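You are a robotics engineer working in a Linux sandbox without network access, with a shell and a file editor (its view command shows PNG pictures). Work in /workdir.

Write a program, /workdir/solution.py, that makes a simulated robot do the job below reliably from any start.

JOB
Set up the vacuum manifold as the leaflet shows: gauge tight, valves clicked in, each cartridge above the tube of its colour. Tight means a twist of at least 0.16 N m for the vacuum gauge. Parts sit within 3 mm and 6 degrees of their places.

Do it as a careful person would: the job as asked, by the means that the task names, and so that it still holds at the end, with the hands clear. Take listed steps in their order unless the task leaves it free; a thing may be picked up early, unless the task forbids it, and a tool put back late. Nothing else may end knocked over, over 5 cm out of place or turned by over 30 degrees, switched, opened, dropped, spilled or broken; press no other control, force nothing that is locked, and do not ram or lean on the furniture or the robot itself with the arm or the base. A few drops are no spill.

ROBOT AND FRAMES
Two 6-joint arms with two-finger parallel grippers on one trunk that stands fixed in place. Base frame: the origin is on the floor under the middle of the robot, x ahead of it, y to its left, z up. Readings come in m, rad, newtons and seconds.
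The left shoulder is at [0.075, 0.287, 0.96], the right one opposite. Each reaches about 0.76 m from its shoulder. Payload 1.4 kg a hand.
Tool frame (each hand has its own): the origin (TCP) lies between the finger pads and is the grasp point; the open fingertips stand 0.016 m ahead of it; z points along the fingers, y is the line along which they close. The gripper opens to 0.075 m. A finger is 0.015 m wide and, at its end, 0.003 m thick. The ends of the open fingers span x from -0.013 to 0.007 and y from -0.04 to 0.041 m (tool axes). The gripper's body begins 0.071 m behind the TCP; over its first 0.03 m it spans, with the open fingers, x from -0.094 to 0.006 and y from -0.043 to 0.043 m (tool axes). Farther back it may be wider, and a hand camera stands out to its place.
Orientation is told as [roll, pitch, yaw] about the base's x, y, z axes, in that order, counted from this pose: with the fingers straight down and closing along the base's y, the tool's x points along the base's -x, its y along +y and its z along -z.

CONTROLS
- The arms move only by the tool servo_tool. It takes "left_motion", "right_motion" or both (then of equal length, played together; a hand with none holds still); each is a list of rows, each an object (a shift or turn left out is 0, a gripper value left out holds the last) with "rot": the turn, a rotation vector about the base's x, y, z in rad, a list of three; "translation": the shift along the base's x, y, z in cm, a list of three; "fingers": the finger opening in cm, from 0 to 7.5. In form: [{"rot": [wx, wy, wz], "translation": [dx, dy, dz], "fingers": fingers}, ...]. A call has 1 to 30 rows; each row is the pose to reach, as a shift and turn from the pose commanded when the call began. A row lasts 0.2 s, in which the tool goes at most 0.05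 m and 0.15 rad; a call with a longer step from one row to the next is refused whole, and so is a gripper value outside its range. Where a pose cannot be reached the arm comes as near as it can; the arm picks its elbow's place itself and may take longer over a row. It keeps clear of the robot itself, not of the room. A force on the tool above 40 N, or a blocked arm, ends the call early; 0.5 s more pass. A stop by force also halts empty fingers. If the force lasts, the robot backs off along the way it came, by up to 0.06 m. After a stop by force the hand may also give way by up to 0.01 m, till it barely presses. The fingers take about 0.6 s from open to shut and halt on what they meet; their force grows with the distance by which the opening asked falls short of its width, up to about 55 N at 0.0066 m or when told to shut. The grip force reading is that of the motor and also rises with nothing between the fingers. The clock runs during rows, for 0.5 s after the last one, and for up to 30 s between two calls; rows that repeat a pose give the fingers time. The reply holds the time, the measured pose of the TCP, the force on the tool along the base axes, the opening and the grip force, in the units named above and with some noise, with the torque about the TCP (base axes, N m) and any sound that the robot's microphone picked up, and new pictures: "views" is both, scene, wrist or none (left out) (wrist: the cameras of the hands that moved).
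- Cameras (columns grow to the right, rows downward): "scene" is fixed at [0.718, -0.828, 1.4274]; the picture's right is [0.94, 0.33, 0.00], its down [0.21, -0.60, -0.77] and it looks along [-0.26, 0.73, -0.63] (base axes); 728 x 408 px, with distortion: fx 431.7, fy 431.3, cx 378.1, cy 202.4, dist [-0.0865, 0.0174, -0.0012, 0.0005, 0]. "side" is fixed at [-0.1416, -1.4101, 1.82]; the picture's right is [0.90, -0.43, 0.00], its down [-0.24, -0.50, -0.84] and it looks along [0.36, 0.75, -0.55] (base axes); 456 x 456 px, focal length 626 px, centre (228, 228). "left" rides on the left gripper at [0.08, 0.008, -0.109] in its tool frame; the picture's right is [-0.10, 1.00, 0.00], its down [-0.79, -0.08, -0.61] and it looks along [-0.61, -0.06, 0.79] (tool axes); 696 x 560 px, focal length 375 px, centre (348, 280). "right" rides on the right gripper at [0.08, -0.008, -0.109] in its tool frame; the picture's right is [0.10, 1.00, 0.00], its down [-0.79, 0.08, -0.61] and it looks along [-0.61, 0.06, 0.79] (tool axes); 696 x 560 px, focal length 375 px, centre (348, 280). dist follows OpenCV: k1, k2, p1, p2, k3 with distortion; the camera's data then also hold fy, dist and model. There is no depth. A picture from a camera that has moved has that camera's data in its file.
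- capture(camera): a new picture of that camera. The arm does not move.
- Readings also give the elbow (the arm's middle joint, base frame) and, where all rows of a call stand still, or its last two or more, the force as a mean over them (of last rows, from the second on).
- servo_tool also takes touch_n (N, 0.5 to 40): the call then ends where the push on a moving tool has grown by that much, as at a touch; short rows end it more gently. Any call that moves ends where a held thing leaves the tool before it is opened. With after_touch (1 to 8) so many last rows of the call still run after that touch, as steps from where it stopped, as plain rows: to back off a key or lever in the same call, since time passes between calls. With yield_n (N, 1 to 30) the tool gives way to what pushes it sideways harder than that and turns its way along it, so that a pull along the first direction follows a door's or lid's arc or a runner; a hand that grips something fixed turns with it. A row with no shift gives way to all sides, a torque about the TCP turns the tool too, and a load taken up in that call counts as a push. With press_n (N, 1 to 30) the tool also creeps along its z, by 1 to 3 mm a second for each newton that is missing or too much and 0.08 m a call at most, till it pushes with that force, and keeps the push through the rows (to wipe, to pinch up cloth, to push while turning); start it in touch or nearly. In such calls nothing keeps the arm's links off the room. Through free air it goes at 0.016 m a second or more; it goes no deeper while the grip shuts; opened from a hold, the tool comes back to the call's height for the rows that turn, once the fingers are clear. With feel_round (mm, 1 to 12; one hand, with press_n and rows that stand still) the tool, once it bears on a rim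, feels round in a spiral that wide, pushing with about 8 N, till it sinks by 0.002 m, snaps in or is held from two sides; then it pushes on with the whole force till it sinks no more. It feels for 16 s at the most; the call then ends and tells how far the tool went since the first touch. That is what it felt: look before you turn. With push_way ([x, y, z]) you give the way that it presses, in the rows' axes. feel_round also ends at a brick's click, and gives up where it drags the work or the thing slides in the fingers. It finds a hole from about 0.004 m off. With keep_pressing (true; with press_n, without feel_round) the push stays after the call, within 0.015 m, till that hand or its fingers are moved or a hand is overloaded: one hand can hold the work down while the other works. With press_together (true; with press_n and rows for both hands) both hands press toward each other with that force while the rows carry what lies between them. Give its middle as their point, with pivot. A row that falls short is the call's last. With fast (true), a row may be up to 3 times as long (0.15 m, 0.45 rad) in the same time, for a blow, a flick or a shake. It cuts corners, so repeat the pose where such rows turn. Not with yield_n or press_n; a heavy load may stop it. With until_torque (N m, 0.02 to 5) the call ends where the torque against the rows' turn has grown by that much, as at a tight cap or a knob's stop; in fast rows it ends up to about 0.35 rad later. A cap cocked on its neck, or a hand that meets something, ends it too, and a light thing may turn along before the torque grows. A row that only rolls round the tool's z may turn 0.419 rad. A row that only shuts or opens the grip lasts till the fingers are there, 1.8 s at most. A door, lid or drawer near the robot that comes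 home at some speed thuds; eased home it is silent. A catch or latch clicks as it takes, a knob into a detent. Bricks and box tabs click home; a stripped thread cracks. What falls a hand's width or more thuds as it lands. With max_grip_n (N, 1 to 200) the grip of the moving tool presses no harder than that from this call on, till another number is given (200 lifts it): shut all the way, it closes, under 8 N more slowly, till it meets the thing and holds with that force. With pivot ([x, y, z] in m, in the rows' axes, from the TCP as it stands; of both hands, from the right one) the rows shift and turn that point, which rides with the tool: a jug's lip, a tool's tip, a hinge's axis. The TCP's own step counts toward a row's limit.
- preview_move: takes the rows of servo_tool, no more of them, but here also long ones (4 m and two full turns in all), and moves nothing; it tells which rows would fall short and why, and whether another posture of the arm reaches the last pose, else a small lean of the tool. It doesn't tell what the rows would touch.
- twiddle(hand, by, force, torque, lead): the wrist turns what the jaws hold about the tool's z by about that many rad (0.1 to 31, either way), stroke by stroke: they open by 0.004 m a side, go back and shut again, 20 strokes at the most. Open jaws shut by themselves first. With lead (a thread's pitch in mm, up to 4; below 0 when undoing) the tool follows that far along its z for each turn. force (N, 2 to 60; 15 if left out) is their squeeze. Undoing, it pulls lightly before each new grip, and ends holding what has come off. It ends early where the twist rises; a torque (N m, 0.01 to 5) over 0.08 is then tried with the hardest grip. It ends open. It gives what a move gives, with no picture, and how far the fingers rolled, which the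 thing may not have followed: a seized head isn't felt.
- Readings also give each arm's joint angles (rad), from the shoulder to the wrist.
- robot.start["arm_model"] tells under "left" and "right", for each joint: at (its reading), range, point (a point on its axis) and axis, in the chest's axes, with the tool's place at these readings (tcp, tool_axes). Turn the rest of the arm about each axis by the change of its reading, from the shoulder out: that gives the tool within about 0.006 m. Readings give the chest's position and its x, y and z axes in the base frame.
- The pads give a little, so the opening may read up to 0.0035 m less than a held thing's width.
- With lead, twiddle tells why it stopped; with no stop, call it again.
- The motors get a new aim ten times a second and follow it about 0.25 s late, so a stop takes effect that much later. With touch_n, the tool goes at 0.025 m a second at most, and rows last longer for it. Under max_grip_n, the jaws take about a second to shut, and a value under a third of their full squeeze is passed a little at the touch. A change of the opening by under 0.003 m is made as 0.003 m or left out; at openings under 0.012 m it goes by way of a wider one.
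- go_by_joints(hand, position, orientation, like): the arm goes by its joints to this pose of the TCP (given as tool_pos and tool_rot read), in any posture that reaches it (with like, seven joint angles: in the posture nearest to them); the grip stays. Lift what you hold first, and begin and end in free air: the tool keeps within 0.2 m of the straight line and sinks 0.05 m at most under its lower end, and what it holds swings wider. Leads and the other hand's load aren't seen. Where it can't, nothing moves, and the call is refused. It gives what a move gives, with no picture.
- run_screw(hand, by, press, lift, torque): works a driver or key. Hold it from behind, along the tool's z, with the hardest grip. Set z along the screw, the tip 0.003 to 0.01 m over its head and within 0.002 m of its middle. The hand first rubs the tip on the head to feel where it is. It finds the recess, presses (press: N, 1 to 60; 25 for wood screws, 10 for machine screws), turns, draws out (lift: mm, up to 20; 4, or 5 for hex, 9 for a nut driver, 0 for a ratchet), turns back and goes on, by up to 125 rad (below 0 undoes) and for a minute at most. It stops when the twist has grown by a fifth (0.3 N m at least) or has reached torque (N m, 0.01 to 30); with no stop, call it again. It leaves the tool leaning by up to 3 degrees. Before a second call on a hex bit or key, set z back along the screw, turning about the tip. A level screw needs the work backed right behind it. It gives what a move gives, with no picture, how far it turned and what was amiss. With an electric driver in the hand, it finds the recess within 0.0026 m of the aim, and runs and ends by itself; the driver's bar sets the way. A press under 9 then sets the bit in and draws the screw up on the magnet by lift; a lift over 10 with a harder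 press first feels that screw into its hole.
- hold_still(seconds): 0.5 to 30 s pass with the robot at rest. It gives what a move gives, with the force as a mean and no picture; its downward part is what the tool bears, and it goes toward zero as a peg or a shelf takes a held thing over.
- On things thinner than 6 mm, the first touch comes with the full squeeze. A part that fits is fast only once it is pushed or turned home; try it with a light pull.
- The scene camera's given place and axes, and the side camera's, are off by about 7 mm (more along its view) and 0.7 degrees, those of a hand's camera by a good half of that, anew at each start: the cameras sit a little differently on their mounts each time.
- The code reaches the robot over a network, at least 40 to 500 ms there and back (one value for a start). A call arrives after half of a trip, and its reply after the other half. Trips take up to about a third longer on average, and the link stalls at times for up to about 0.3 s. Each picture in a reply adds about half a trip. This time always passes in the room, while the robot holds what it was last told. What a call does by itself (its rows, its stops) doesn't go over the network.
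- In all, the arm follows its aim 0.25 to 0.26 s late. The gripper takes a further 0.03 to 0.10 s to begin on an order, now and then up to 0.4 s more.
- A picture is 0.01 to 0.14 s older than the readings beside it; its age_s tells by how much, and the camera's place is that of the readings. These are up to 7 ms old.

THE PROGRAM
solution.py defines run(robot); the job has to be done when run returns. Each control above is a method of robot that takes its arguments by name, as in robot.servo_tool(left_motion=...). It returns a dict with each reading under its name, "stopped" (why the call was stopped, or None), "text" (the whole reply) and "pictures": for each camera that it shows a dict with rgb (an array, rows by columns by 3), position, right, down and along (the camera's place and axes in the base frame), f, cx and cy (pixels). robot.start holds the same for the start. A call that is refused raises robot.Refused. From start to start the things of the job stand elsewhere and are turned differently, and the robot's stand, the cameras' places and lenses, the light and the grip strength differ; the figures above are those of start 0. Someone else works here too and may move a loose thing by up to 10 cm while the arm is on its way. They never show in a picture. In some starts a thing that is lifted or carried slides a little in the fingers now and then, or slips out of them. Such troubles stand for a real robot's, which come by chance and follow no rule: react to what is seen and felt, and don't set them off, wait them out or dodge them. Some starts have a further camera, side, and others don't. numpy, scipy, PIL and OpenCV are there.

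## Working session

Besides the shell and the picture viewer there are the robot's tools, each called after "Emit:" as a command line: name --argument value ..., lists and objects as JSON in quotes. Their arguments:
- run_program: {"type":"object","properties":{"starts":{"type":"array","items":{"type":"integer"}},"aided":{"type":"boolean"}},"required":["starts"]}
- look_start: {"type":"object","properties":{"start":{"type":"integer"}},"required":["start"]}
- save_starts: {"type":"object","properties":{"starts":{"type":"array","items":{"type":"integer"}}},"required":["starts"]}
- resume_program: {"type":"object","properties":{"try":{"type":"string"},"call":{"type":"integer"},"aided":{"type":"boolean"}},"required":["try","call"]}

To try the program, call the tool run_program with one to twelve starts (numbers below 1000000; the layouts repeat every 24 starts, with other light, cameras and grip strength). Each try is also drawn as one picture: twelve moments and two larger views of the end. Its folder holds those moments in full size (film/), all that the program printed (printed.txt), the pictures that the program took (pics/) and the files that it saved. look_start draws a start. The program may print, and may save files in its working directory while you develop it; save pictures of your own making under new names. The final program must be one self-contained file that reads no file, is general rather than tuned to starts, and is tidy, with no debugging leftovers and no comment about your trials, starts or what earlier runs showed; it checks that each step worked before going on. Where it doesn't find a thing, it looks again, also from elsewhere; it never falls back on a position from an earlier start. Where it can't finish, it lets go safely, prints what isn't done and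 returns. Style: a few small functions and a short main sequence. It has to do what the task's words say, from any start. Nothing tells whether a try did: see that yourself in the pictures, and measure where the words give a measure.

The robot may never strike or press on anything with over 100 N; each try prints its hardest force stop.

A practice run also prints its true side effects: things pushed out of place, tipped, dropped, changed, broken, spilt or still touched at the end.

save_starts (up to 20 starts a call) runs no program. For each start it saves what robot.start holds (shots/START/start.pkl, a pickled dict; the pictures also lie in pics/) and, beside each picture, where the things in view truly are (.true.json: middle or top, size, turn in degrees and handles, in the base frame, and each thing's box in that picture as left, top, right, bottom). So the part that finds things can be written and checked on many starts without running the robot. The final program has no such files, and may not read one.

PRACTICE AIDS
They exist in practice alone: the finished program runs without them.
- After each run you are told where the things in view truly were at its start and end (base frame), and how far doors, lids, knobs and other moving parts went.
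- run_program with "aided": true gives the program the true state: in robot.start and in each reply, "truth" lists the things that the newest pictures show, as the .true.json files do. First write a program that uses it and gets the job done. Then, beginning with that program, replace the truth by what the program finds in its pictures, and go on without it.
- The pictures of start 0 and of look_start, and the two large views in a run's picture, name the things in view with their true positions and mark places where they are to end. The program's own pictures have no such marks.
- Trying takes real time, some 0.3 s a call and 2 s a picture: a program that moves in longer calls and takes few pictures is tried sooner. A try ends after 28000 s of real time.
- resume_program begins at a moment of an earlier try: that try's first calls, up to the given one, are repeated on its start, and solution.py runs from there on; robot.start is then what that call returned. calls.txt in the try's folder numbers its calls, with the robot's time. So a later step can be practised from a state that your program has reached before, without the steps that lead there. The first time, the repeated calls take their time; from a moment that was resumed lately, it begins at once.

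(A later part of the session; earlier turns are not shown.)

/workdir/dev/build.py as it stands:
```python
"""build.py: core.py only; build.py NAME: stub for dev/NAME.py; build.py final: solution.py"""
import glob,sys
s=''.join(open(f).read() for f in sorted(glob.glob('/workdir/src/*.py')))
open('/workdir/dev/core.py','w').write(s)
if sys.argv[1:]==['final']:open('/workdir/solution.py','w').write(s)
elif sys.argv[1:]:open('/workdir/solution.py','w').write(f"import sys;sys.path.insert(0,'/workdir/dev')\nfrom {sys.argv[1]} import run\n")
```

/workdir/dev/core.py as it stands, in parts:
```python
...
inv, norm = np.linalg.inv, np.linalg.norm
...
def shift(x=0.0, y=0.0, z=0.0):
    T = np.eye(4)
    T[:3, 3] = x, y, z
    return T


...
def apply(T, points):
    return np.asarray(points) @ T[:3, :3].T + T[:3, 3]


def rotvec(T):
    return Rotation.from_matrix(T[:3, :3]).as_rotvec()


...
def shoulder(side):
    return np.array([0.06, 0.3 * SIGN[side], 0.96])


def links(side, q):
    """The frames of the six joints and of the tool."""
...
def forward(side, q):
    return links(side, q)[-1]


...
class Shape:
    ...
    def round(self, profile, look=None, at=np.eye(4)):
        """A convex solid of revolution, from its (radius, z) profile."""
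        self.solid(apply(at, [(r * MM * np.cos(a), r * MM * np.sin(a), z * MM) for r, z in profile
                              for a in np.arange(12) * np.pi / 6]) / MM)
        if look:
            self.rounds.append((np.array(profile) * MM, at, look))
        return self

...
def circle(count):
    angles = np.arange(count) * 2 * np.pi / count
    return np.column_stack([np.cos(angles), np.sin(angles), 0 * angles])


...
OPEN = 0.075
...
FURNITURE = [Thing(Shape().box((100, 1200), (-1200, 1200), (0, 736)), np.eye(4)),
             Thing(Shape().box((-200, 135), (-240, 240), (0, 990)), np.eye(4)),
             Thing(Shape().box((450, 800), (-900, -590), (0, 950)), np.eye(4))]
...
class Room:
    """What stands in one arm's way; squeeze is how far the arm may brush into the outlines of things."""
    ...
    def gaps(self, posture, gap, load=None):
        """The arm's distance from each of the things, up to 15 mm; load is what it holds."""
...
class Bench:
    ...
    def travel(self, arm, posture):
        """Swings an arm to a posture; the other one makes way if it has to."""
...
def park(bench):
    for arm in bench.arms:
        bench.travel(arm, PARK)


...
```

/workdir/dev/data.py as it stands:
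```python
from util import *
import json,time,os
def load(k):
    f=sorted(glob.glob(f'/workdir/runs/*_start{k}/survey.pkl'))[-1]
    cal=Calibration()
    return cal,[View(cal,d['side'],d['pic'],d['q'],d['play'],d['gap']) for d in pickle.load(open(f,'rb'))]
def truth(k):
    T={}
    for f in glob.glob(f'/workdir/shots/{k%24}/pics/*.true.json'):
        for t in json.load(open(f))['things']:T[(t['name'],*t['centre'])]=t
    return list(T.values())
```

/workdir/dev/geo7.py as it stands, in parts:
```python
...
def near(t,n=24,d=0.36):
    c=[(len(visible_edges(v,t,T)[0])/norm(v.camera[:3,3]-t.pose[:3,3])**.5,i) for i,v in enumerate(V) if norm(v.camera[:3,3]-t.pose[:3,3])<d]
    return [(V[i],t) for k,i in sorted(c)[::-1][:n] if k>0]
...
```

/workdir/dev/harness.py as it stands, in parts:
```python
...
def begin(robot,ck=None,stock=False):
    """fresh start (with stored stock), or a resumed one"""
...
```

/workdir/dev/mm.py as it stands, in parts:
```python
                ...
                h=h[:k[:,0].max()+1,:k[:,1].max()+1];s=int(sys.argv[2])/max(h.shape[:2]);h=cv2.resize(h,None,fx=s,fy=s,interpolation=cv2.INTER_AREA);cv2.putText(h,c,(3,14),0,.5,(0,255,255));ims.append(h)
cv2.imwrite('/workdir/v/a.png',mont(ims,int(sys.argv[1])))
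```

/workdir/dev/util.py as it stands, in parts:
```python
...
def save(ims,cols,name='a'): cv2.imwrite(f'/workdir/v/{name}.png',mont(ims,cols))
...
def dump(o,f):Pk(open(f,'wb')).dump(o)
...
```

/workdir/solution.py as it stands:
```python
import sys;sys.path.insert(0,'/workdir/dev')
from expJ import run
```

```bash
cd /workdir; head -c 4500 runs/032_start1/printed.txt; echo; grep -E "out of reach|^\[" runs/032_start1/printed.txt | cut -c1-200 | tail -14
```

```text
[0.115, -0.09, 2.86, -0.17, 1.5, -0.118] {'stopped': None, 'text': "right hand would fall short: row 1 (row 1: the arm would meet the robot's body; short by 0.033 m and 0.052 rad; no clear posture reaches the last pose from here; it does with the tool turned by [-0.07, 0.262, 0.0] rad about the base axes)", 'right hand would fall short': "row 1 (row 1: the arm would meet the robot's body; short by 0.033 m and 0.052 rad; no clear posture reaches the last pose from here; it does with the tool turned by [-0.07, 0.262, 0.0] rad about the base axes)", 'truth': [{'name': 'collection rack', 'centre': [0.326, 0.049, 0.786], 'size': [0.241, 0.076, 0.092], 'yaw': -83.0, 'tilt': 0, 'foot_top_z': [0.74, 0.832]}, {'name': 'manifold cover', 'centre': [0.531, 0.324, 0.765], 'size': [0.27, 0.105, 0.051], 'yaw': -78.0, 'tilt': 0, 'foot_top_z': [0.74, 0.791]}, {'name': 'collection tube', 'centre': [0.445, -0.34, 0.783], 'size': [0.016, 0.016, 0.078], 'yaw': -90.0, 'tilt': 0, 'foot_top_z': [0.744, 0.822]}, {'name': 'sorbent cartridge', 'centre': [0.333, -0.296, 0.748], 'size': [0.02, 0.02, 0.073], 'yaw': 92.0, 'tilt': 88, 'foot_top_z': [0.735, 0.762]}, {'name': 'collection tube', 'centre': [0.445, -0.22, 0.783], 'size': [0.016, 0.016, 0.078], 'yaw': -90.0, 'tilt': 0, 'foot_top_z': [0.744, 0.822]}, {'name': 'sorbent cartridge',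 'centre': [0.341, -0.399, 0.748], 'size': [0.02, 0.02, 0.073], 'yaw': -180.0, 'tilt': 88, 'foot_top_z': [0.734, 0.762]}, {'name': 'collection tube', 'centre': [0.445, -0.38, 0.783], 'size': [0.016, 0.016, 0.078], 'yaw': -90.0, 'tilt': 0, 'foot_top_z': [0.744, 0.822]}, {'name': 'sorbent cartridge', 'centre': [0.385, -0.432, 0.748], 'size': [0.02, 0.02, 0.073], 'yaw': -74.0, 'tilt': 88, 'foot_top_z': [0.734, 0.762]}, {'name': 'collection tube', 'centre': [0.445, -0.26, 0.783], 'size': [0.016, 0.016, 0.078], 'yaw': -90.0, 'tilt': 0, 'foot_top_z': [0.744, 0.822]}, {'name': 'sorbent cartridge', 'centre': [0.337, -0.193, 0.748], 'size': [0.02, 0.02, 0.073], 'yaw': 149.0, 'tilt': 87, 'foot_top_z': [0.737, 0.76]}, {'name': 'collection tube', 'centre': [0.445, -0.3, 0.783], 'size': [0.016, 0.016, 0.078], 'yaw': -90.0, 'tilt': 0, 'foot_top_z': [0.744, 0.822]}, {'name': 'sorbent cartridge', 'centre': [0.539, -0.252, 0.748], 'size': [0.02, 0.02, 0.073], 'yaw': 155.0, 'tilt': 87, 'foot_top_z': [0.737, 0.76]}, {'name': 'vacuum gauge', 'centre': [0.309, 0.282, 0.755], 'size': [0.036, 0.036, 0.03], 'yaw': 52.0, 'tilt': 0, 'foot_top_z': [0.74, 0.77]}, {'name': 'flow valve', 'centre': [0.324, -0.257, 0.747], 'size': [0.014, 0.014, 0.031], 'yaw': 0.0, 'tilt': 90, 'foot_top_z': [0.74, 0.754]}, {'name': 'flow valve', 'centre': [0.47, -0.436, 0.747], 'size': [0.014, 0.014, 0.031], 'yaw': -118.0, 'tilt': 90, 'foot_top_z': [0.74, 0.754]}, {'name': 'flow valve', 'centre': [0.34, -0.459, 0.747], 'size': [0.014, 0.014, 0.031], 'yaw': -138.0, 'tilt': 90, 'foot_top_z': [0.737, 0.757]}]}
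[0.0038, -0.0844, 2.721, 0.0702, 1.4984, -0.1098] {'stopped': None, 'text': 'every row is in reach', 'every row is in reach': '', 'truth': [{'name': 'collection rack', 'centre': [0.326, 0.049, 0.786], 'size': [0.241, 0.076, 0.092], 'yaw': -83.0, 'tilt': 0, 'foot_top_z': [0.74, 0.832]}, {'name': 'manifold cover', 'centre': [0.531, 0.324, 0.765], 'size': [0.27, 0.105, 0.051], 'yaw': -78.0, 'tilt': 0, 'foot_top_z': [0.74, 0.791]}, {'name': 'collection tube', 'centre': [0.445, -0.34, 0.783], 'size': [0.016, 0.016, 0.078], 'yaw': -90.0, 'tilt': 0, 'foot_top_z': [0.744, 0.822]}, {'name': 'sorbent cartridge', 'centre': [0.333, -0.296, 0.748], 'size': [0.02, 0.02, 0.073], 'yaw': 92.0, 'tilt': 88, 'foot_top_z': [0.735, 0.762]}, {'name': 'collection tube', 'centre': [0.445, -0.22, 0.783], 'size': [0.016, 0.016, 0.078], 'yaw': -90.0, 'tilt': 0, 'foot_top_z': [0.744, 0.822]}, {'name': 'sorbent cartridge', 'centre': [0.341, -0.399, 0.748], 'size': [0.02, 0.02, 0.073], 'yaw': -180.0, 'tilt': 88, 'foot_top_z': [0.734, 0.762]}, {'name': 'collection tube', 'centre': [0.445, -0.38, 0.783], 'size': [0.016, 0.016, 0.078], 'yaw': -90.0, 'tilt': 0, 'foot_top_z': [0.744, 0.822]}, {'name': 'sorbent cartridge', 'centre': [0.385, -0.432, 0.748], 'size': [0.02, 0.02, 0.073], 'yaw': -74.0, 'tilt': 88, 'foot_top_z': [0.734, 0.762]}, {'name': 'collection tube', 'centre': [0.445, -0.26, 0.783], 'size': [0.016, 0.016, 0.078], 'yaw': -90.0, 'tilt': 0, 'foot_top_z': [0.744, 0.822]}, {'name': 'sorbent cartridge', 'centre': [0.337, -0.193, 0.748], 'size': [0.02, 0.02, 0.073], 'yaw': 149.0, 'til
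[0.0038, -0.0844, 2.721, 0.0702, 1.4984, -0.1098] {'stopped': None, 'text': 'every row is in reach', 'every row is in reach': '', 'truth': [{'name': 'collection rack', 'centre': [0.326, 0.049, 0.786],
[-0.124, 0.224, 2.742, -0.36, 2.27, 0.75] {'stopped': None, 'text': 'every row is in reach', 'every row is in reach': '', 'truth': [{'name': 'collection rack', 'centre': [0.326, 0.049, 0.786], 'size':
[-0.5, -0.09, 2.86, -0.17, 1.5, -0.118] {'stopped': None, 'text': "right hand would fall short: row 1 (row 1: the arm would meet the robot's body; short by 0.025 m and 0.07 rad; no clear posture reach
[-1.2, -0.09, 2.86, -0.17, 1.5, -0.118] {'stopped': None, 'text': "right hand would fall short: row 1 (row 1: the arm would meet the robot's body; short by 0.039 m and 0.175 rad; no clear posture reac
[-0.0012 -0.0073  0.0148 -0.014  -0.0057 -0.002 ] t: 4.1
[ 0.0141 -0.0051  0.0071 -0.0011  0.0031  0.0064] t: 4.9
[ 0.0085 -0.0068  0.0105 -0.0043 -0.0015  0.0031] t: 5.7
[ 0.0189 -0.0048  0.0319 -0.0333 -0.0028  0.0006] t: 6.5
right hand out of reach, approached as far as the arm can: row 1 (row 1: the arm would meet the robot's body; short by 0.005 m and 0.017 rad)
chest axes: [[1.0, 0.0, 0.0], [0.0, 1.0, 0.0], [0.0, 0.0, 1.0]] ['stopped', 'text', 't', 'left_tool_pos', 'left_tool_rot', 'left_ft_force', 'left_wrist_torque', 'left_finger_gap', 'left_grasp_force', 
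[ 0.0441 -0.0004  0.0826 -0.0979 -0.0066 -0.0049] t: 7.2
right hand out of reach, approached as far as the arm can: row 1 (row 1: the arm would meet the robot's body; short by 0.013 m and 0.035 rad)
chest axes: [[1.0, 0.0, 0.0], [0.0, 1.0, 0.0], [0.0, 0.0, 1.0]] ['stopped', 'text', 't', 'left_tool_pos', 'left_tool_rot', 'left_ft_force', 'left_wrist_torque', 'left_finger_gap', 'left_grasp_force', 
[ 0.0208 -0.0251  0.0704 -0.0574 -0.0079 -0.011 ] t: 8.4
```

```bash
cd /workdir/dev; cat > expJ.py <<'E'
from harness import *
def row(side,a,q):
    s=forward(side,a);T=forward(side,q);return {"translation":(100*(T-s)[:3,3]).tolist(),"rot":rotvec(T@inv(s)).tolist(),"fingers":7.5}
def run(robot):
    b=begin(robot,stock=True);arm=b.arms[1];r=arm.robot
    park(b);b.travel(arm,np.array([0,0,2.2,.6,1.5,0]));b.calibration.values*=0
    room=Room(arm,FURNITURE,[],0);rng=np.random.default_rng(int(abs(robot.start['left_tool_pos'][0])*1e5));D=[];t0=time.time()
    while time.time()-t0<420:
        q=rng.uniform([-1.2,-.7,1.7,-1.4,.4,-2],[1.7,.9,3.03,1.4,2.7,2])
        T=forward('right',q)
        if T[2,2]>.2 or T[2,3]>1.05 or T[0,3]<.15 or room.gaps(q,OPEN).min()<.002:continue
        try:p=r.preview_move(right_motion=[row('right',arm.aim,q)])['text']
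        except r.Refused as e:p='REFUSED '+str(e)
        D.append((q,p))
    pickle.dump(D,open('prev.pkl','wb'));print(len(D))
E
python3 build.py expJ
```

```text
(no output)
```

Emit:
run_program --starts '[1,25,49,73,97,121,145,169]' --aided true

```text
start 1: the program ran to its end; ended at 117 s after 1553 calls; force stops 0; side effects: none; picture: runs/033_start1/film.png
truly, at the start (base frame, m): collection rack middle [0.326, 0.049, 0.786], turned -83.0 degrees; manifold cover middle [0.531, 0.324, 0.765], turned -78.0 degrees; collection tube middle [0.445, -0.34, 0.783], turned -90.0 degrees; sorbent cartridge middle [0.333, -0.296, 0.748], turned 92.0 degrees; collection tube middle [0.445, -0.22, 0.783], turned -90.0 degrees; sorbent cartridge middle [0.341, -0.399, 0.748], turned -180.0 degrees; collection tube middle [0.445, -0.38, 0.783], turned -90.0 degrees; sorbent cartridge middle [0.385, -0.432, 0.748], turned -74.0 degrees; collection tube middle [0.445, -0.26, 0.783], turned -90.0 degrees; sorbent cartridge middle [0.337, -0.193, 0.748], turned 149.0 degrees; collection tube middle [0.445, -0.3, 0.783], turned -90.0 degrees; sorbent cartridge middle [0.539, -0.252, 0.748], turned 155.0 degrees; vacuum gauge middle [0.309, 0.282, 0.755], turned 52.0 degrees; flow valve middle [0.324, -0.257, 0.747], turned 0.0 degrees; flow valve middle [0.47, -0.436, 0.747], turned -118.0 degrees; flow valve middle [0.34, -0.459, 0.747], turned -138.0 degrees
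truly, at the end (base frame, m): collection rack middle [0.326, 0.049, 0.786], turned -83.0 degrees; manifold cover middle [0.531, 0.324, 0.765], turned -78.0 degrees; collection tube middle [0.445, -0.34, 0.783], turned -90.0 degrees; sorbent cartridge middle [0.333, -0.296, 0.748], turned 92.0 degrees; collection tube middle [0.445, -0.22, 0.783], turned -90.0 degrees; sorbent cartridge middle [0.341, -0.399, 0.748], turned -180.0 degrees; collection tube middle [0.445, -0.38, 0.783], turned -90.0 degrees; sorbent cartridge middle [0.385, -0.432, 0.748], turned -74.0 degrees; collection tube middle [0.445, -0.26, 0.783], turned -90.0 degrees; sorbent cartridge middle [0.337, -0.193, 0.748], turned 149.0 degrees; collection tube middle [0.445, -0.3, 0.783], turned -90.0 degrees; sorbent cartridge middle [0.539, -0.252, 0.748], turned 155.0 degrees; vacuum gauge middle [0.309, 0.282, 0.755], turned 52.0 degrees; flow valve middle [0.324, -0.257, 0.747], turned 0.0 degrees; flow valve middle [0.47, -0.436, 0.747], turned -118.0 degrees; flow valve middle [0.34, -0.459, 0.747], turned -138.0 degrees
1550

start 25: the program ran to its end; ended at 252 s after 820 calls; force stops 0; side effects: none; picture: runs/033_start25/film.png
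truly, at the start (base frame, m): collection rack middle [0.326, 0.049, 0.786], turned -83.0 degrees; manifold cover middle [0.531, 0.324, 0.765], turned -78.0 degrees; collection tube middle [0.445, -0.34, 0.783], turned -90.0 degrees; sorbent cartridge middle [0.333, -0.296, 0.748], turned 92.0 degrees; collection tube middle [0.445, -0.22, 0.783], turned -90.0 degrees; sorbent cartridge middle [0.342, -0.399, 0.748], turned -180.0 degrees; collection tube middle [0.445, -0.38, 0.783], turned -90.0 degrees; sorbent cartridge middle [0.385, -0.432, 0.748], turned -74.0 degrees; collection tube middle [0.445, -0.26, 0.783], turned -90.0 degrees; sorbent cartridge middle [0.337, -0.193, 0.748], turned 150.0 degrees; collection tube middle [0.445, -0.3, 0.783], turned -90.0 degrees; sorbent cartridge middle [0.539, -0.252, 0.748], turned 155.0 degrees; vacuum gauge middle [0.308, 0.282, 0.755], turned 52.0 degrees; flow valve middle [0.324, -0.257, 0.747], turned 0.0 degrees; flow valve middle [0.47, -0.436, 0.747], turned -118.0 degrees; flow valve middle [0.34, -0.459, 0.747], turned -138.0 degrees
truly, at the end (base frame, m): collection rack middle [0.326, 0.049, 0.786], turned -83.0 degrees; manifold cover middle [0.531, 0.324, 0.765], turned -78.0 degrees; collection tube middle [0.445, -0.34, 0.783], turned -90.0 degrees; sorbent cartridge middle [0.333, -0.296, 0.748], turned 92.0 degrees; collection tube middle [0.445, -0.22, 0.783], turned -90.0 degrees; sorbent cartridge middle [0.342, -0.399, 0.748], turned -180.0 degrees; collection tube middle [0.445, -0.38, 0.783], turned -90.0 degrees; sorbent cartridge middle [0.385, -0.432, 0.748], turned -74.0 degrees; collection tube middle [0.445, -0.26, 0.783], turned -90.0 degrees; sorbent cartridge middle [0.337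, -0.193, 0.748], turned 150.0 degrees; collection tube middle [0.445, -0.3, 0.783], turned -90.0 degrees; sorbent cartridge middle [0.539, -0.252, 0.748], turned 155.0 degrees; vacuum gauge middle [0.308, 0.282, 0.755], turned 52.0 degrees; flow valve middle [0.324, -0.257, 0.747], turned 0.0 degrees; flow valve middle [0.47, -0.436, 0.747], turned -118.0 degrees; flow valve middle [0.34, -0.459, 0.747], turned -138.0 degrees
817

start 49: the program ran to its end; ended at 211 s after 985 calls; force stops 0; side effects: none; picture: runs/033_start49/film.png
truly, at the start (base frame, m): collection rack middle [0.326, 0.049, 0.786], turned -83.0 degrees; manifold cover middle [0.531, 0.324, 0.765], turned -78.0 degrees; collection tube middle [0.445, -0.34, 0.783], turned -90.0 degrees; sorbent cartridge middle [0.333, -0.296, 0.748], turned 92.0 degrees; collection tube middle [0.445, -0.22, 0.783], turned -90.0 degrees; sorbent cartridge middle [0.342, -0.399, 0.748], turned -180.0 degrees; collection tube middle [0.445, -0.38, 0.783], turned -90.0 degrees; sorbent cartridge middle [0.385, -0.432, 0.748], turned -74.0 degrees; collection tube middle [0.445, -0.26, 0.783], turned -90.0 degrees; sorbent cartridge middle [0.337, -0.193, 0.748], turned 150.0 degrees; collection tube middle [0.445, -0.3, 0.783], turned -90.0 degrees; sorbent cartridge middle [0.539, -0.252, 0.748], turned 155.0 degrees; vacuum gauge middle [0.308, 0.282, 0.755], turned 52.0 degrees; flow valve middle [0.324, -0.257, 0.747], turned 0.0 degrees; flow valve middle [0.47, -0.436, 0.747], turned -118.0 degrees; flow valve middle [0.34, -0.459, 0.747], turned -138.0 degrees
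truly, at the end (base frame, m): collection rack middle [0.326, 0.049, 0.786], turned -83.0 degrees; manifold cover middle [0.531, 0.324, 0.765], turned -78.0 degrees; collection tube middle [0.445, -0.34, 0.783], turned -90.0 degrees; sorbent cartridge middle [0.333, -0.296, 0.748], turned 92.0 degrees; collection tube middle [0.445, -0.22, 0.783], turned -90.0 degrees; sorbent cartridge middle [0.342, -0.399, 0.748], turned -180.0 degrees; collection tube middle [0.445, -0.38, 0.783], turned -90.0 degrees; sorbent cartridge middle [0.385, -0.432, 0.748], turned -74.0 degrees; collection tube middle [0.445, -0.26, 0.783], turned -90.0 degrees; sorbent cartridge middle [0.337, -0.193, 0.748], turned 150.0 degrees; collection tube middle [0.445, -0.3, 0.783], turned -90.0 degrees; sorbent cartridge middle [0.539, -0.252, 0.748], turned 155.0 degrees; vacuum gauge middle [0.308, 0.282, 0.755], turned 52.0 degrees; flow valve middle [0.324, -0.257, 0.747], turned 0.0 degrees; flow valve middle [0.47, -0.436, 0.747], turned -118.0 degrees; flow valve middle [0.34, -0.459, 0.747], turned -138.0 degrees
982

start 73: the program ran to its end; ended at 213 s after 977 calls; force stops 0; side effects: none; picture: runs/033_start73/film.png
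truly, at the start (base frame, m): collection rack middle [0.326, 0.049, 0.786], turned -83.0 degrees; manifold cover middle [0.531, 0.324, 0.765], turned -78.0 degrees; collection tube middle [0.445, -0.34, 0.783], turned -90.0 degrees; sorbent cartridge middle [0.333, -0.296, 0.748], turned 92.0 degrees; collection tube middle [0.445, -0.22, 0.783], turned -90.0 degrees; sorbent cartridge middle [0.341, -0.399, 0.748], turned -180.0 degrees; collection tube middle [0.445, -0.38, 0.783], turned -90.0 degrees; sorbent cartridge middle [0.385, -0.432, 0.748], turned -74.0 degrees; collection tube middle [0.445, -0.26, 0.783], turned -90.0 degrees; sorbent cartridge middle [0.337, -0.193, 0.748], turned 149.0 degrees; collection tube middle [0.445, -0.3, 0.783], turned -90.0 degrees; sorbent cartridge middle [0.539, -0.252, 0.748], turned 155.0 degrees; vacuum gauge middle [0.309, 0.282, 0.755], turned 52.0 degrees; flow valve middle [0.324, -0.257, 0.747], turned 0.0 degrees; flow valve middle [0.47, -0.436, 0.747], turned -118.0 degrees; flow valve middle [0.34, -0.459, 0.747], turned -138.0 degrees
truly, at the end (base frame, m): collection rack middle [0.326, 0.049, 0.786], turned -83.0 degrees; manifold cover middle [0.531, 0.324, 0.765], turned -78.0 degrees; collection tube middle [0.445, -0.34, 0.783], turned -90.0 degrees; sorbent cartridge middle [0.333, -0.296, 0.748], turned 92.0 degrees; collection tube middle [0.445, -0.22, 0.783], turned -90.0 degrees; sorbent cartridge middle [0.341, -0.399, 0.748], turned -180.0 degrees; collection tube middle [0.445, -0.38, 0.783], turned -90.0 degrees; sorbent cartridge middle [0.385, -0.432, 0.748], turned -74.0 degrees; collection tube middle [0.445, -0.26, 0.783], turned -90.0 degrees; sorbent cartridge middle [0.337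, -0.193, 0.748], turned 149.0 degrees; collection tube middle [0.445, -0.3, 0.783], turned -90.0 degrees; sorbent cartridge middle [0.539, -0.252, 0.748], turned 155.0 degrees; vacuum gauge middle [0.309, 0.282, 0.755], turned 52.0 degrees; flow valve middle [0.324, -0.257, 0.747], turned 0.0 degrees; flow valve middle [0.47, -0.436, 0.747], turned -118.0 degrees; flow valve middle [0.34, -0.459, 0.747], turned -138.0 degrees
974

start 97: the program ran to its end; ended at 195 s after 1045 calls; force stops 0; side effects: none; picture: runs/033_start97/film.png
truly, at the start (base frame, m): collection rack middle [0.326, 0.049, 0.786], turned -83.0 degrees; manifold cover middle [0.531, 0.324, 0.765], turned -78.0 degrees; collection tube middle [0.445, -0.34, 0.783], turned -90.0 degrees; sorbent cartridge middle [0.333, -0.296, 0.748], turned 92.0 degrees; collection tube middle [0.445, -0.22, 0.783], turned -90.0 degrees; sorbent cartridge middle [0.341, -0.399, 0.748], turned -180.0 degrees; collection tube middle [0.445, -0.38, 0.783], turned -90.0 degrees; sorbent cartridge middle [0.385, -0.432, 0.748], turned -74.0 degrees; collection tube middle [0.445, -0.26, 0.783], turned -90.0 degrees; sorbent cartridge middle [0.337, -0.193, 0.748], turned 149.0 degrees; collection tube middle [0.445, -0.3, 0.783], turned -90.0 degrees; sorbent cartridge middle [0.539, -0.252, 0.748], turned 155.0 degrees; vacuum gauge middle [0.309, 0.282, 0.755], turned 52.0 degrees; flow valve middle [0.324, -0.257, 0.747], turned 0.0 degrees; flow valve middle [0.47, -0.436, 0.747], turned -118.0 degrees; flow valve middle [0.34, -0.459, 0.747], turned -138.0 degrees
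truly, at the end (base frame, m): collection rack middle [0.326, 0.049, 0.786], turned -83.0 degrees; manifold cover middle [0.531, 0.324, 0.765], turned -78.0 degrees; collection tube middle [0.445, -0.34, 0.783], turned -90.0 degrees; sorbent cartridge middle [0.333, -0.296, 0.748], turned 92.0 degrees; collection tube middle [0.445, -0.22, 0.783], turned -90.0 degrees; sorbent cartridge middle [0.341, -0.399, 0.748], turned -180.0 degrees; collection tube middle [0.445, -0.38, 0.783], turned -90.0 degrees; sorbent cartridge middle [0.385, -0.432, 0.748], turned -74.0 degrees; collection tube middle [0.445, -0.26, 0.783], turned -90.0 degrees; sorbent cartridge middle [0.337, -0.193, 0.748], turned 149.0 degrees; collection tube middle [0.445, -0.3, 0.783], turned -90.0 degrees; sorbent cartridge middle [0.539, -0.252, 0.748], turned 155.0 degrees; vacuum gauge middle [0.309, 0.282, 0.755], turned 52.0 degrees; flow valve middle [0.324, -0.257, 0.747], turned 0.0 degrees; flow valve middle [0.47, -0.436, 0.747], turned -118.0 degrees; flow valve middle [0.34, -0.459, 0.747], turned -138.0 degrees
1042

start 121: the program ran to its end; ended at 116 s after 1502 calls; force stops 0; side effects: none; picture: runs/033_start121/film.png
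truly, at the start (base frame, m): collection rack middle [0.326, 0.049, 0.786], turned -83.0 degrees; manifold cover middle [0.531, 0.324, 0.765], turned -78.0 degrees; collection tube middle [0.445, -0.34, 0.783], turned -90.0 degrees; sorbent cartridge middle [0.333, -0.296, 0.748], turned 92.0 degrees; collection tube middle [0.445, -0.22, 0.783], turned -90.0 degrees; sorbent cartridge middle [0.341, -0.399, 0.748], turned -180.0 degrees; collection tube middle [0.445, -0.38, 0.783], turned -90.0 degrees; sorbent cartridge middle [0.385, -0.432, 0.748], turned -74.0 degrees; collection tube middle [0.445, -0.26, 0.783], turned -90.0 degrees; sorbent cartridge middle [0.337, -0.193, 0.748], turned 149.0 degrees; collection tube middle [0.445, -0.3, 0.783], turned -90.0 degrees; sorbent cartridge middle [0.539, -0.252, 0.748], turned 155.0 degrees; vacuum gauge middle [0.309, 0.282, 0.755], turned 52.0 degrees; flow valve middle [0.324, -0.257, 0.747], turned 0.0 degrees; flow valve middle [0.47, -0.436, 0.747], turned -118.0 degrees; flow valve middle [0.34, -0.459, 0.747], turned -138.0 degrees
truly, at the end (base frame, m): collection rack middle [0.326, 0.049, 0.786], turned -83.0 degrees; manifold cover middle [0.531, 0.324, 0.765], turned -78.0 degrees; collection tube middle [0.445, -0.34, 0.783], turned -90.0 degrees; sorbent cartridge middle [0.333, -0.296, 0.748], turned 92.0 degrees; collection tube middle [0.445, -0.22, 0.783], turned -90.0 degrees; sorbent cartridge middle [0.341, -0.399, 0.748], turned -180.0 degrees; collection tube middle [0.445, -0.38, 0.783], turned -90.0 degrees; sorbent cartridge middle [0.385, -0.432, 0.748], turned -74.0 degrees; collection tube middle [0.445, -0.26, 0.783], turned -90.0 degrees; sorbent cartridge middle [0.337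, -0.193, 0.748], turned 149.0 degrees; collection tube middle [0.445, -0.3, 0.783], turned -90.0 degrees; sorbent cartridge middle [0.539, -0.252, 0.748], turned 155.0 degrees; vacuum gauge middle [0.309, 0.282, 0.755], turned 52.0 degrees; flow valve middle [0.324, -0.257, 0.747], turned 0.0 degrees; flow valve middle [0.47, -0.436, 0.747], turned -118.0 degrees; flow valve middle [0.34, -0.459, 0.747], turned -138.0 degrees
1499

start 145: the program ran to its end; ended at 145 s after 1288 calls; force stops 0; side effects: none; picture: runs/033_start145/film.png
truly, at the start (base frame, m): collection rack middle [0.326, 0.049, 0.786], turned -83.0 degrees; manifold cover middle [0.531, 0.324, 0.765], turned -78.0 degrees; collection tube middle [0.445, -0.34, 0.783], turned -90.0 degrees; sorbent cartridge middle [0.333, -0.296, 0.748], turned 92.0 degrees; collection tube middle [0.445, -0.22, 0.783], turned -90.0 degrees; sorbent cartridge middle [0.341, -0.399, 0.748], turned -180.0 degrees; collection tube middle [0.445, -0.38, 0.783], turned -90.0 degrees; sorbent cartridge middle [0.385, -0.432, 0.748], turned -74.0 degrees; collection tube middle [0.445, -0.26, 0.783], turned -90.0 degrees; sorbent cartridge middle [0.337, -0.193, 0.748], turned 149.0 degrees; collection tube middle [0.445, -0.3, 0.783], turned -90.0 degrees; sorbent cartridge middle [0.539, -0.252, 0.748], turned 155.0 degrees; vacuum gauge middle [0.309, 0.282, 0.755], turned 52.0 degrees; flow valve middle [0.324, -0.257, 0.747], turned 0.0 degrees; flow valve middle [0.47, -0.436, 0.747], turned -118.0 degrees; flow valve middle [0.34, -0.459, 0.747], turned -138.0 degrees
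truly, at the end (base frame, m): collection rack middle [0.326, 0.049, 0.786], turned -83.0 degrees; manifold cover middle [0.531, 0.324, 0.765], turned -78.0 degrees; collection tube middle [0.445, -0.34, 0.783], turned -90.0 degrees; sorbent cartridge middle [0.333, -0.296, 0.748], turned 92.0 degrees; collection tube middle [0.445, -0.22, 0.783], turned -90.0 degrees; sorbent cartridge middle [0.341, -0.399, 0.748], turned -180.0 degrees; collection tube middle [0.445, -0.38, 0.783], turned -90.0 degrees; sorbent cartridge middle [0.385, -0.432, 0.748], turned -74.0 degrees; collection tube middle [0.445, -0.26, 0.783], turned -90.0 degrees; sorbent cartridge middle [0.337, -0.193, 0.748], turned 149.0 degrees; collection tube middle [0.445, -0.3, 0.783], turned -90.0 degrees; sorbent cartridge middle [0.539, -0.252, 0.748], turned 155.0 degrees; vacuum gauge middle [0.309, 0.282, 0.755], turned 52.0 degrees; flow valve middle [0.324, -0.257, 0.747], turned 0.0 degrees; flow valve middle [0.47, -0.436, 0.747], turned -118.0 degrees; flow valve middle [0.34, -0.459, 0.747], turned -138.0 degrees
1285

start 169: the program ran to its end; ended at 200 s after 1038 calls; force stops 0; side effects: none; picture: runs/033_start169/film.png
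truly, at the start (base frame, m): collection rack middle [0.326, 0.049, 0.786], turned -83.0 degrees; manifold cover middle [0.531, 0.324, 0.765], turned -78.0 degrees; collection tube middle [0.445, -0.34, 0.783], turned -90.0 degrees; sorbent cartridge middle [0.333, -0.296, 0.748], turned 92.0 degrees; collection tube middle [0.445, -0.22, 0.783], turned -90.0 degrees; sorbent cartridge middle [0.341, -0.399, 0.748], turned -180.0 degrees; collection tube middle [0.445, -0.38, 0.783], turned -90.0 degrees; sorbent cartridge middle [0.385, -0.432, 0.748], turned -74.0 degrees; collection tube middle [0.445, -0.26, 0.783], turned -90.0 degrees; sorbent cartridge middle [0.337, -0.193, 0.748], turned 149.0 degrees; collection tube middle [0.445, -0.3, 0.783], turned -90.0 degrees; sorbent cartridge middle [0.539, -0.252, 0.748], turned 155.0 degrees; vacuum gauge middle [0.309, 0.282, 0.755], turned 52.0 degrees; flow valve middle [0.324, -0.257, 0.747], turned 0.0 degrees; flow valve middle [0.47, -0.436, 0.747], turned -118.0 degrees; flow valve middle [0.34, -0.459, 0.747], turned -138.0 degrees
truly, at the end (base frame, m): collection rack middle [0.326, 0.049, 0.786], turned -83.0 degrees; manifold cover middle [0.531, 0.324, 0.765], turned -78.0 degrees; collection tube middle [0.445, -0.34, 0.783], turned -90.0 degrees; sorbent cartridge middle [0.333, -0.296, 0.748], turned 92.0 degrees; collection tube middle [0.445, -0.22, 0.783], turned -90.0 degrees; sorbent cartridge middle [0.341, -0.399, 0.748], turned -180.0 degrees; collection tube middle [0.445, -0.38, 0.783], turned -90.0 degrees; sorbent cartridge middle [0.385, -0.432, 0.748], turned -74.0 degrees; collection tube middle [0.445, -0.26, 0.783], turned -90.0 degrees; sorbent cartridge middle [0.337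, -0.193, 0.748], turned 149.0 degrees; collection tube middle [0.445, -0.3, 0.783], turned -90.0 degrees; sorbent cartridge middle [0.539, -0.252, 0.748], turned 155.0 degrees; vacuum gauge middle [0.309, 0.282, 0.755], turned 52.0 degrees; flow valve middle [0.324, -0.257, 0.747], turned 0.0 degrees; flow valve middle [0.47, -0.436, 0.747], turned -118.0 degrees; flow valve middle [0.34, -0.459, 0.747], turned -138.0 degrees
1035
```

```bash
cd /workdir; ls -l --time-style=full-iso runs/033_*/prev.pkl | awk '{print $7,$9}'; cd dev; cat > t.py <<'E'
from data import *
import re
D=[d for f in glob.glob('/workdir/runs/033_*/prev.pkl') for d in pickle.load(open(f,'rb'))]
print(len(D),Counter(re.sub(r'[-0-9.]+','#',p)[:150] for q,p in D).most_common(12))
E
python3 t.py
```

```text
08:37:29.269782957 runs/033_start1/prev.pkl
08:36:27.395239828 runs/033_start121/prev.pkl
08:37:26.809783068 runs/033_start145/prev.pkl
08:36:25.677785813 runs/033_start169/prev.pkl
08:37:37.478812672 runs/033_start25/prev.pkl
08:37:23.185783231 runs/033_start49/prev.pkl
08:36:21.269786011 runs/033_start73/prev.pkl
08:36:25.597785817 runs/033_start97/prev.pkl
9184 [('every row is in reach', 8517), ("right hand would fall short: row # (row #: the arm would meet the robot's body; short by # m and # rad; no clear posture reaches the last pose from he", 579), ("right hand would fall short: row # (row #: the arm would meet the robot's body; short by # m and # rad; another posture of the arm reaches the last po", 38), ('right hand would fall short: row # (row #: joint # at its end (# is at the shoulder); short by # m and # rad; another posture of the arm reaches the l', 38), ('right hand would fall short: row # (row #: joint # at its end (# is at the shoulder); short by # m and # rad; no clear posture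 reaches the last pose f', 11), ('right hand would fall short: row # (row #: joint #, # at its end (# is at the shoulder); short by # m and # rad; no clear posture reaches the last pos', 1)]
```

```bash
cd /workdir/dev; cat > t.py <<'E'
from data import *
import re
D=[d for f in glob.glob('/workdir/runs/033_*/prev.pkl') for d in pickle.load(open(f,'rb'))]
D=[(q,p) for q,p in D if 'joint' not in p]
Q=np.array([q for q,p in D]);bad=np.array(['no clear' in p for q,p in D]);oth=np.array(['another' in p for q,p in D])
import matplotlib;matplotlib.use('Agg');import matplotlib.pyplot as P
F=np.array([links('right',q) for q in Q])
cam=np.array([apply(f[6],[.09,0,-.115]) for f in F]);sh=shoulder('right')
def rz(p):return np.hypot(*(p-sh)[:,:2].T),p[:,2]
fig,A=P.subplots(2,4,figsize=(20,10))
for a,(x,y,n) in zip(A.ravel(),[(Q[:,1],Q[:,2],'q2 q3'),(Q[:,2],Q[:,3],'q3 q4'),(*rz(F[:,3,:3,3]),'j4'),(*rz(F[:,4,:3,3]),'j5'),(*rz(cam),'cam'),(*rz(F[:,6,:3,3]),'tcp'),(*cam[:,:2].T,'cam xy'),(*F[:,4,:2,3].T,'j5 xy')]):
    a.plot(x[~bad],y[~bad],'.',ms=2,c='g');a.plot(x[bad],y[bad],'.',ms=4,c='r');a.plot(x[oth],y[oth],'.',ms=5,c='b');a.set_title(n)
P.tight_layout();P.savefig('/workdir/v/a.png',dpi=75)
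pickle.dump((Q,bad,oth),open('selfc.pkl','wb'))
E
python3 t.py
```

```text
Traceback (most recent call last):
  File "/workdir/dev/t.py", line 6, in <module>
    import matplotlib;matplotlib.use('Agg');import matplotlib.pyplot as P
    ^^^^^^^^^^^^^^^^^
ModuleNotFoundError: No module named 'matplotlib'
```

View /workdir/v/a.png

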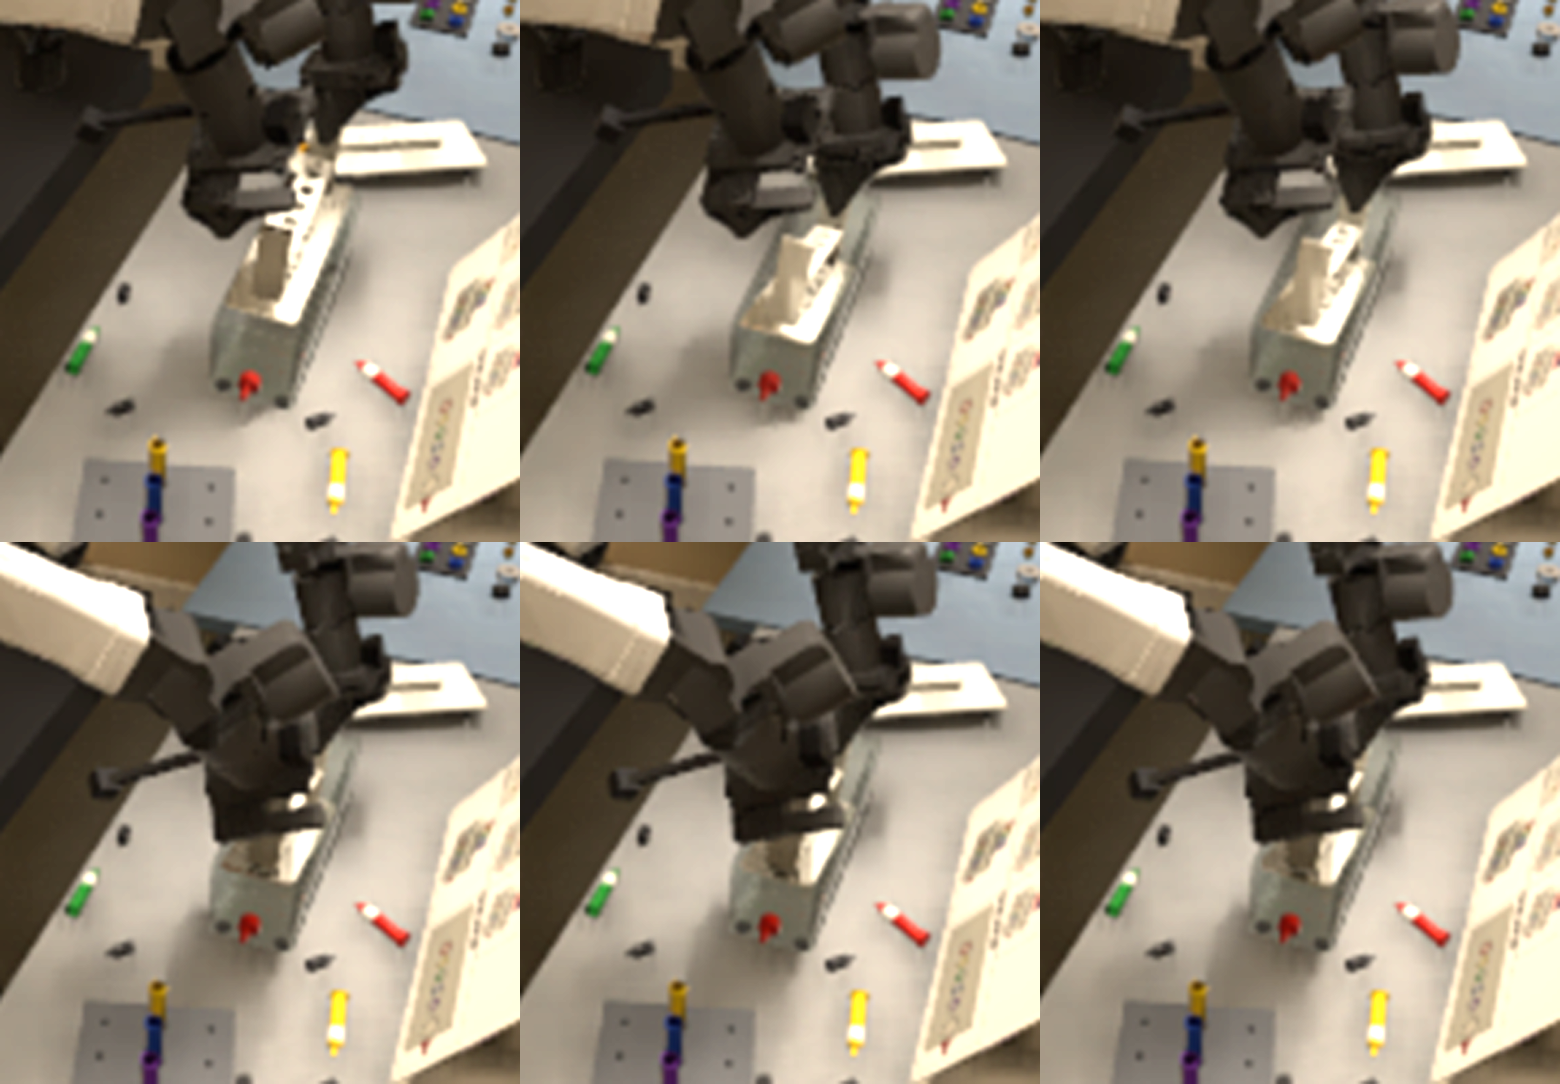

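```bash
cd /workdir/dev; cat > t.py <<'E'
from data import *
D=[d for f in glob.glob('/workdir/runs/033_*/prev.pkl') for d in pickle.load(open(f,'rb'))]
D=[(q,p) for q,p in D if 'joint' not in p]
Q=np.array([q for q,p in D]);bad=np.array(['no clear' in p for q,p in D]);oth=np.array(['another' in p for q,p in D])
F=np.array([links('right',q) for q in Q]);pickle.dump((Q,bad,oth,F),open('selfc.pkl','wb'))
cam=np.array([apply(f[6],[.09,0,-.115]) for f in F]);sh=shoulder('right')
def rz(p):return np.hypot(*(p-sh)[:,:2].T),p[:,2]
ims=[]
for x,y,n in [(Q[:,1],Q[:,2],'q2 q3'),(Q[:,2],Q[:,3],'q3 q4'),(*rz(F[:,4,:3,3]),'j5'),(*rz(cam),'cam'),(*cam[:,:2].T,'cam xy'),(*F[:,4,:2,3].T,'j5 xy')]:
    im=np.full((400,400,3),255,np.uint8);u=((x-x.min())/np.ptp(x)*399).astype(int);v=(399-(y-y.min())/np.ptp(y)*399).astype(int)
    for m,c in (~bad,(0,160,0)),(bad,(0,0,255)),(oth,(255,0,0)):
        for p in zip(u[m].tolist(),v[m].tolist()):cv2.circle(im,p,1,c,-1)
    cv2.putText(im,'%s x %.2f..%.2f y %.2f..%.2f'%(n,x.min(),x.max(),y.min(),y.max()),(3,14),0,.5,(0,0,0));ims.append(im)
save(ims,3)
E
python3 t.py && echo ok
```

```text
ok
```

View /workdir/v/a.png

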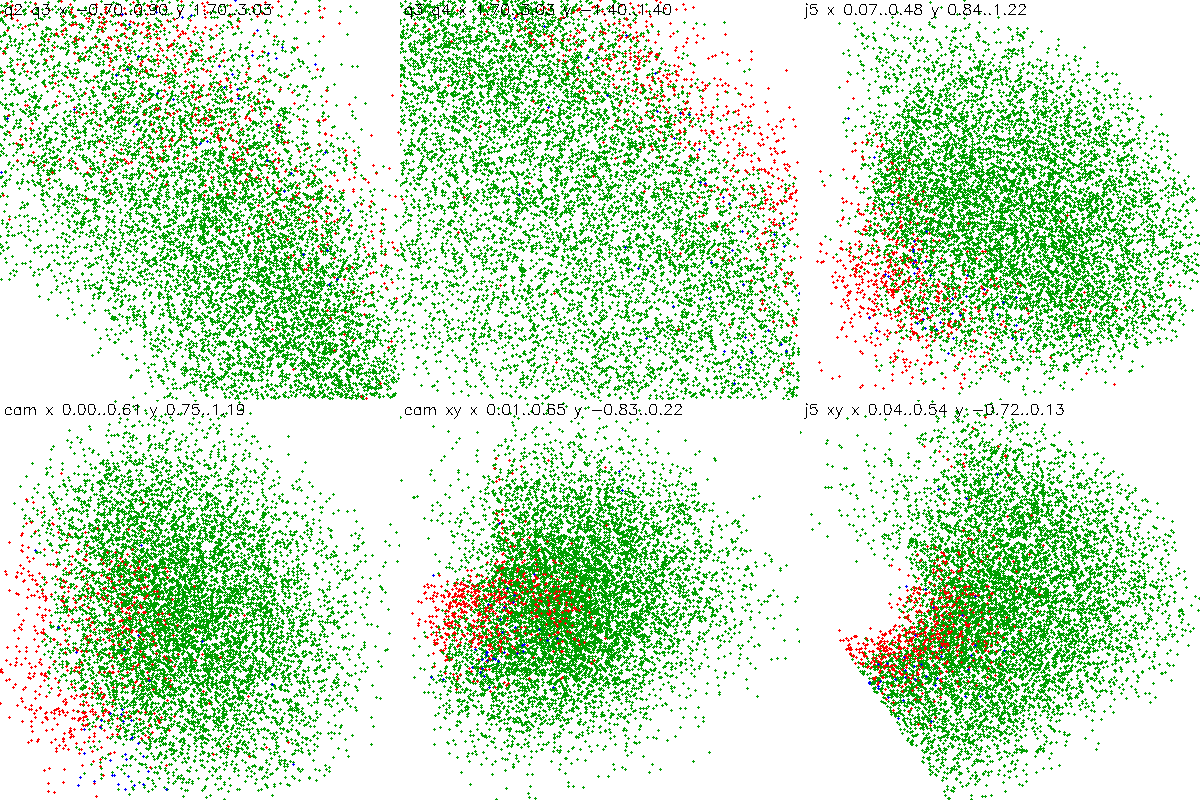

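```bash
cd /workdir/dev; cat > t.py <<'E'
from data import *
from scipy.optimize import minimize
Q,bad,oth,F=pickle.load(open('selfc.pkl','rb'))
S={k:s.skin for k,s in LINKS.items()};fi=np.vstack([apply(shift(y=s*OPEN/2),FINGERS[s].skin) for s in(1,-1)])
keep=~oth;F=F[keep];bad=bad[keep];Q=Q[keep]
P=[];W=[]
for f in F:
    p=np.vstack([apply(f[k],S[k]) for k in S]+[apply(f[6],fi)]);w=np.concatenate([np.full(len(S[k]),k) for k in S]+[np.full(len(fi),7)])
    d=np.maximum(p[:,0]-.12,np.maximum(p[:,2]-.99,-.36-p[:,1]));k=np.argsort(d)[:400:2];P.append(p[k]);W.append(w[k])
P=np.array(P,np.float32);W=np.array(W);near=(P[...,0].min(1)<.24);print(near.sum(),bad[~near].sum());P=P[near];b=bad[near];W=W[near]
def dist(x):
    d=np.maximum(np.maximum(P[...,0]-x[0],x[1]-P[...,1]),np.maximum(P[...,2]-x[2],x[3]-P[...,2]))
    e=np.maximum(np.maximum(P[...,0]-x[4],x[5]-P[...,1]),P[...,2]-x[6])
    return np.minimum(d,e)
def loss(x):
    d=dist(x).min(1)/.004;return np.where(b,3*np.logaddexp(0,d),np.logaddexp(0,-d)).clip(max=12).sum()
for x0 in [.15,-.37,.99,.8,.16,-.2,.95],[.13,-.37,.99,.85,.17,-.25,.9]:
    r=minimize(loss,x0,method='Powell',options=dict(xtol=1e-3,maxfev=900));d=dist(r.x).min(1)
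    print(r.x,r.fun,[(m,(b&(d>m)).sum(),(~b&(d<m)).sum()) for m in(0,.005,.01,.02,.03)])
k=np.flatnonzero(b&(d>.005));j=dist(r.x).argmin(1)
for i in k[:25]:print(Q[near][i].round(2),d[i].round(3),W[i,j[i]],P[i,j[i]])
E
OMP_NUM_THREADS=1 python3 t.py
```

```text
9033 0
[ 0.1096 -0.3322  0.9768 -2.818   0.1615 -3.9984  0.8584] 751.9609317899599 [(0, np.int64(50), np.int64(132)), (0.005, np.int64(22), np.int64(281)), (0.01, np.int64(11), np.int64(457)), (0.02, np.int64(7), np.int64(913)), (0.03, np.int64(1), np.int64(1559))]
[ 0.1098 -0.3323  0.977  -2.768   0.1614 -4.1694  0.8583] 751.9027092755694 [(0, np.int64(52), np.int64(132)), (0.005, np.int64(21), np.int64(283)), (0.01, np.int64(11), np.int64(460)), (0.02, np.int64(7), np.int64(917)), (0.03, np.int64(1), np.int64(1569))]
[-0.48  0.17  2.38  1.3   1.19  0.13] 0.005 7 [ 0.1152 -0.2858  0.8924]
[ 0.54 -0.03  2.41  1.24  2.27  0.29] 0.014 6 [ 0.0916 -0.2738  0.9914]
[-0.44 -0.39  2.47  1.21  1.27  0.49] 0.008 7 [ 0.1173 -0.3288  0.9754]
[ 0.2  -0.66  2.3   1.34  2.62  0.72] 0.021 6 [ 0.1048 -0.271   0.9977]
[ 0.68 -0.68  2.38  1.17  2.26  0.23] 0.025 6 [ 0.0835 -0.2783  1.0021]
[-1.17 -0.57  2.52  1.21  1.4   1.68] 0.011 7 [ 0.1205 -0.3424  0.9686]
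[ 0.4  -0.35  2.37  1.18  1.6   0.04] 0.035 7 [ 0.1447 -0.1967  0.9738]
[-0.8  -0.57  2.62  1.05  1.36  0.5 ] 0.006 6 [ 0.0953 -0.2639  0.9828]
[0.08 0.12 2.38 0.98 1.08 0.5 ] 0.005 7 [ 0.1647 -0.2194  0.8635]
[-1.   -0.09  2.61  0.94  1.28  1.69] 0.006 7 [ 0.167  -0.3324  0.8603]
[-1.   -0.11  3.01  0.09  0.48  0.88] 0.005 2 [ 0.0886 -0.3284  0.982 ]
[-0.83 -0.51  2.43  1.15  0.78 -0.04] 0.029 6 [ 0.0934 -0.2996  1.0062]
[ 0.58 -0.1   2.53  1.29  2.64  0.14] 0.023 3 [ 0.1311 -0.2103  1.0002]
[-1.01 -0.27  2.43  1.13  1.03 -0.15] 0.013 6 [ 0.0736 -0.3357  0.9896]
[-0.86 -0.61  2.94  0.09  1.5  -1.19] 0.008 7 [ 0.1516 -0.4234  0.8666]
[ 0.13 -0.24  2.51  1.15  2.38  0.09] 0.016 6 [ 0.0806 -0.3189  0.9932]
[ 0.66 -0.1   2.52  1.25  2.61  0.07] 0.021 3 [ 0.1285 -0.2014  0.9981]
[ 0.37 -0.49  2.45  1.26  1.97 -0.37] 0.007 7 [ 0.1164 -0.2782  0.9835]
[0.39 0.24 2.38 1.26 2.03 0.22] 0.005 7 [ 0.1307 -0.315   0.8635]
[-1.07 -0.42  2.49  1.36  0.49 -0.03] 0.025 6 [ 0.1353 -0.3444  1.0018]
[-0.07 -0.29  2.46  1.27  1.23 -1.44] 0.009 7 [ 0.119  -0.3067  0.9615]
```

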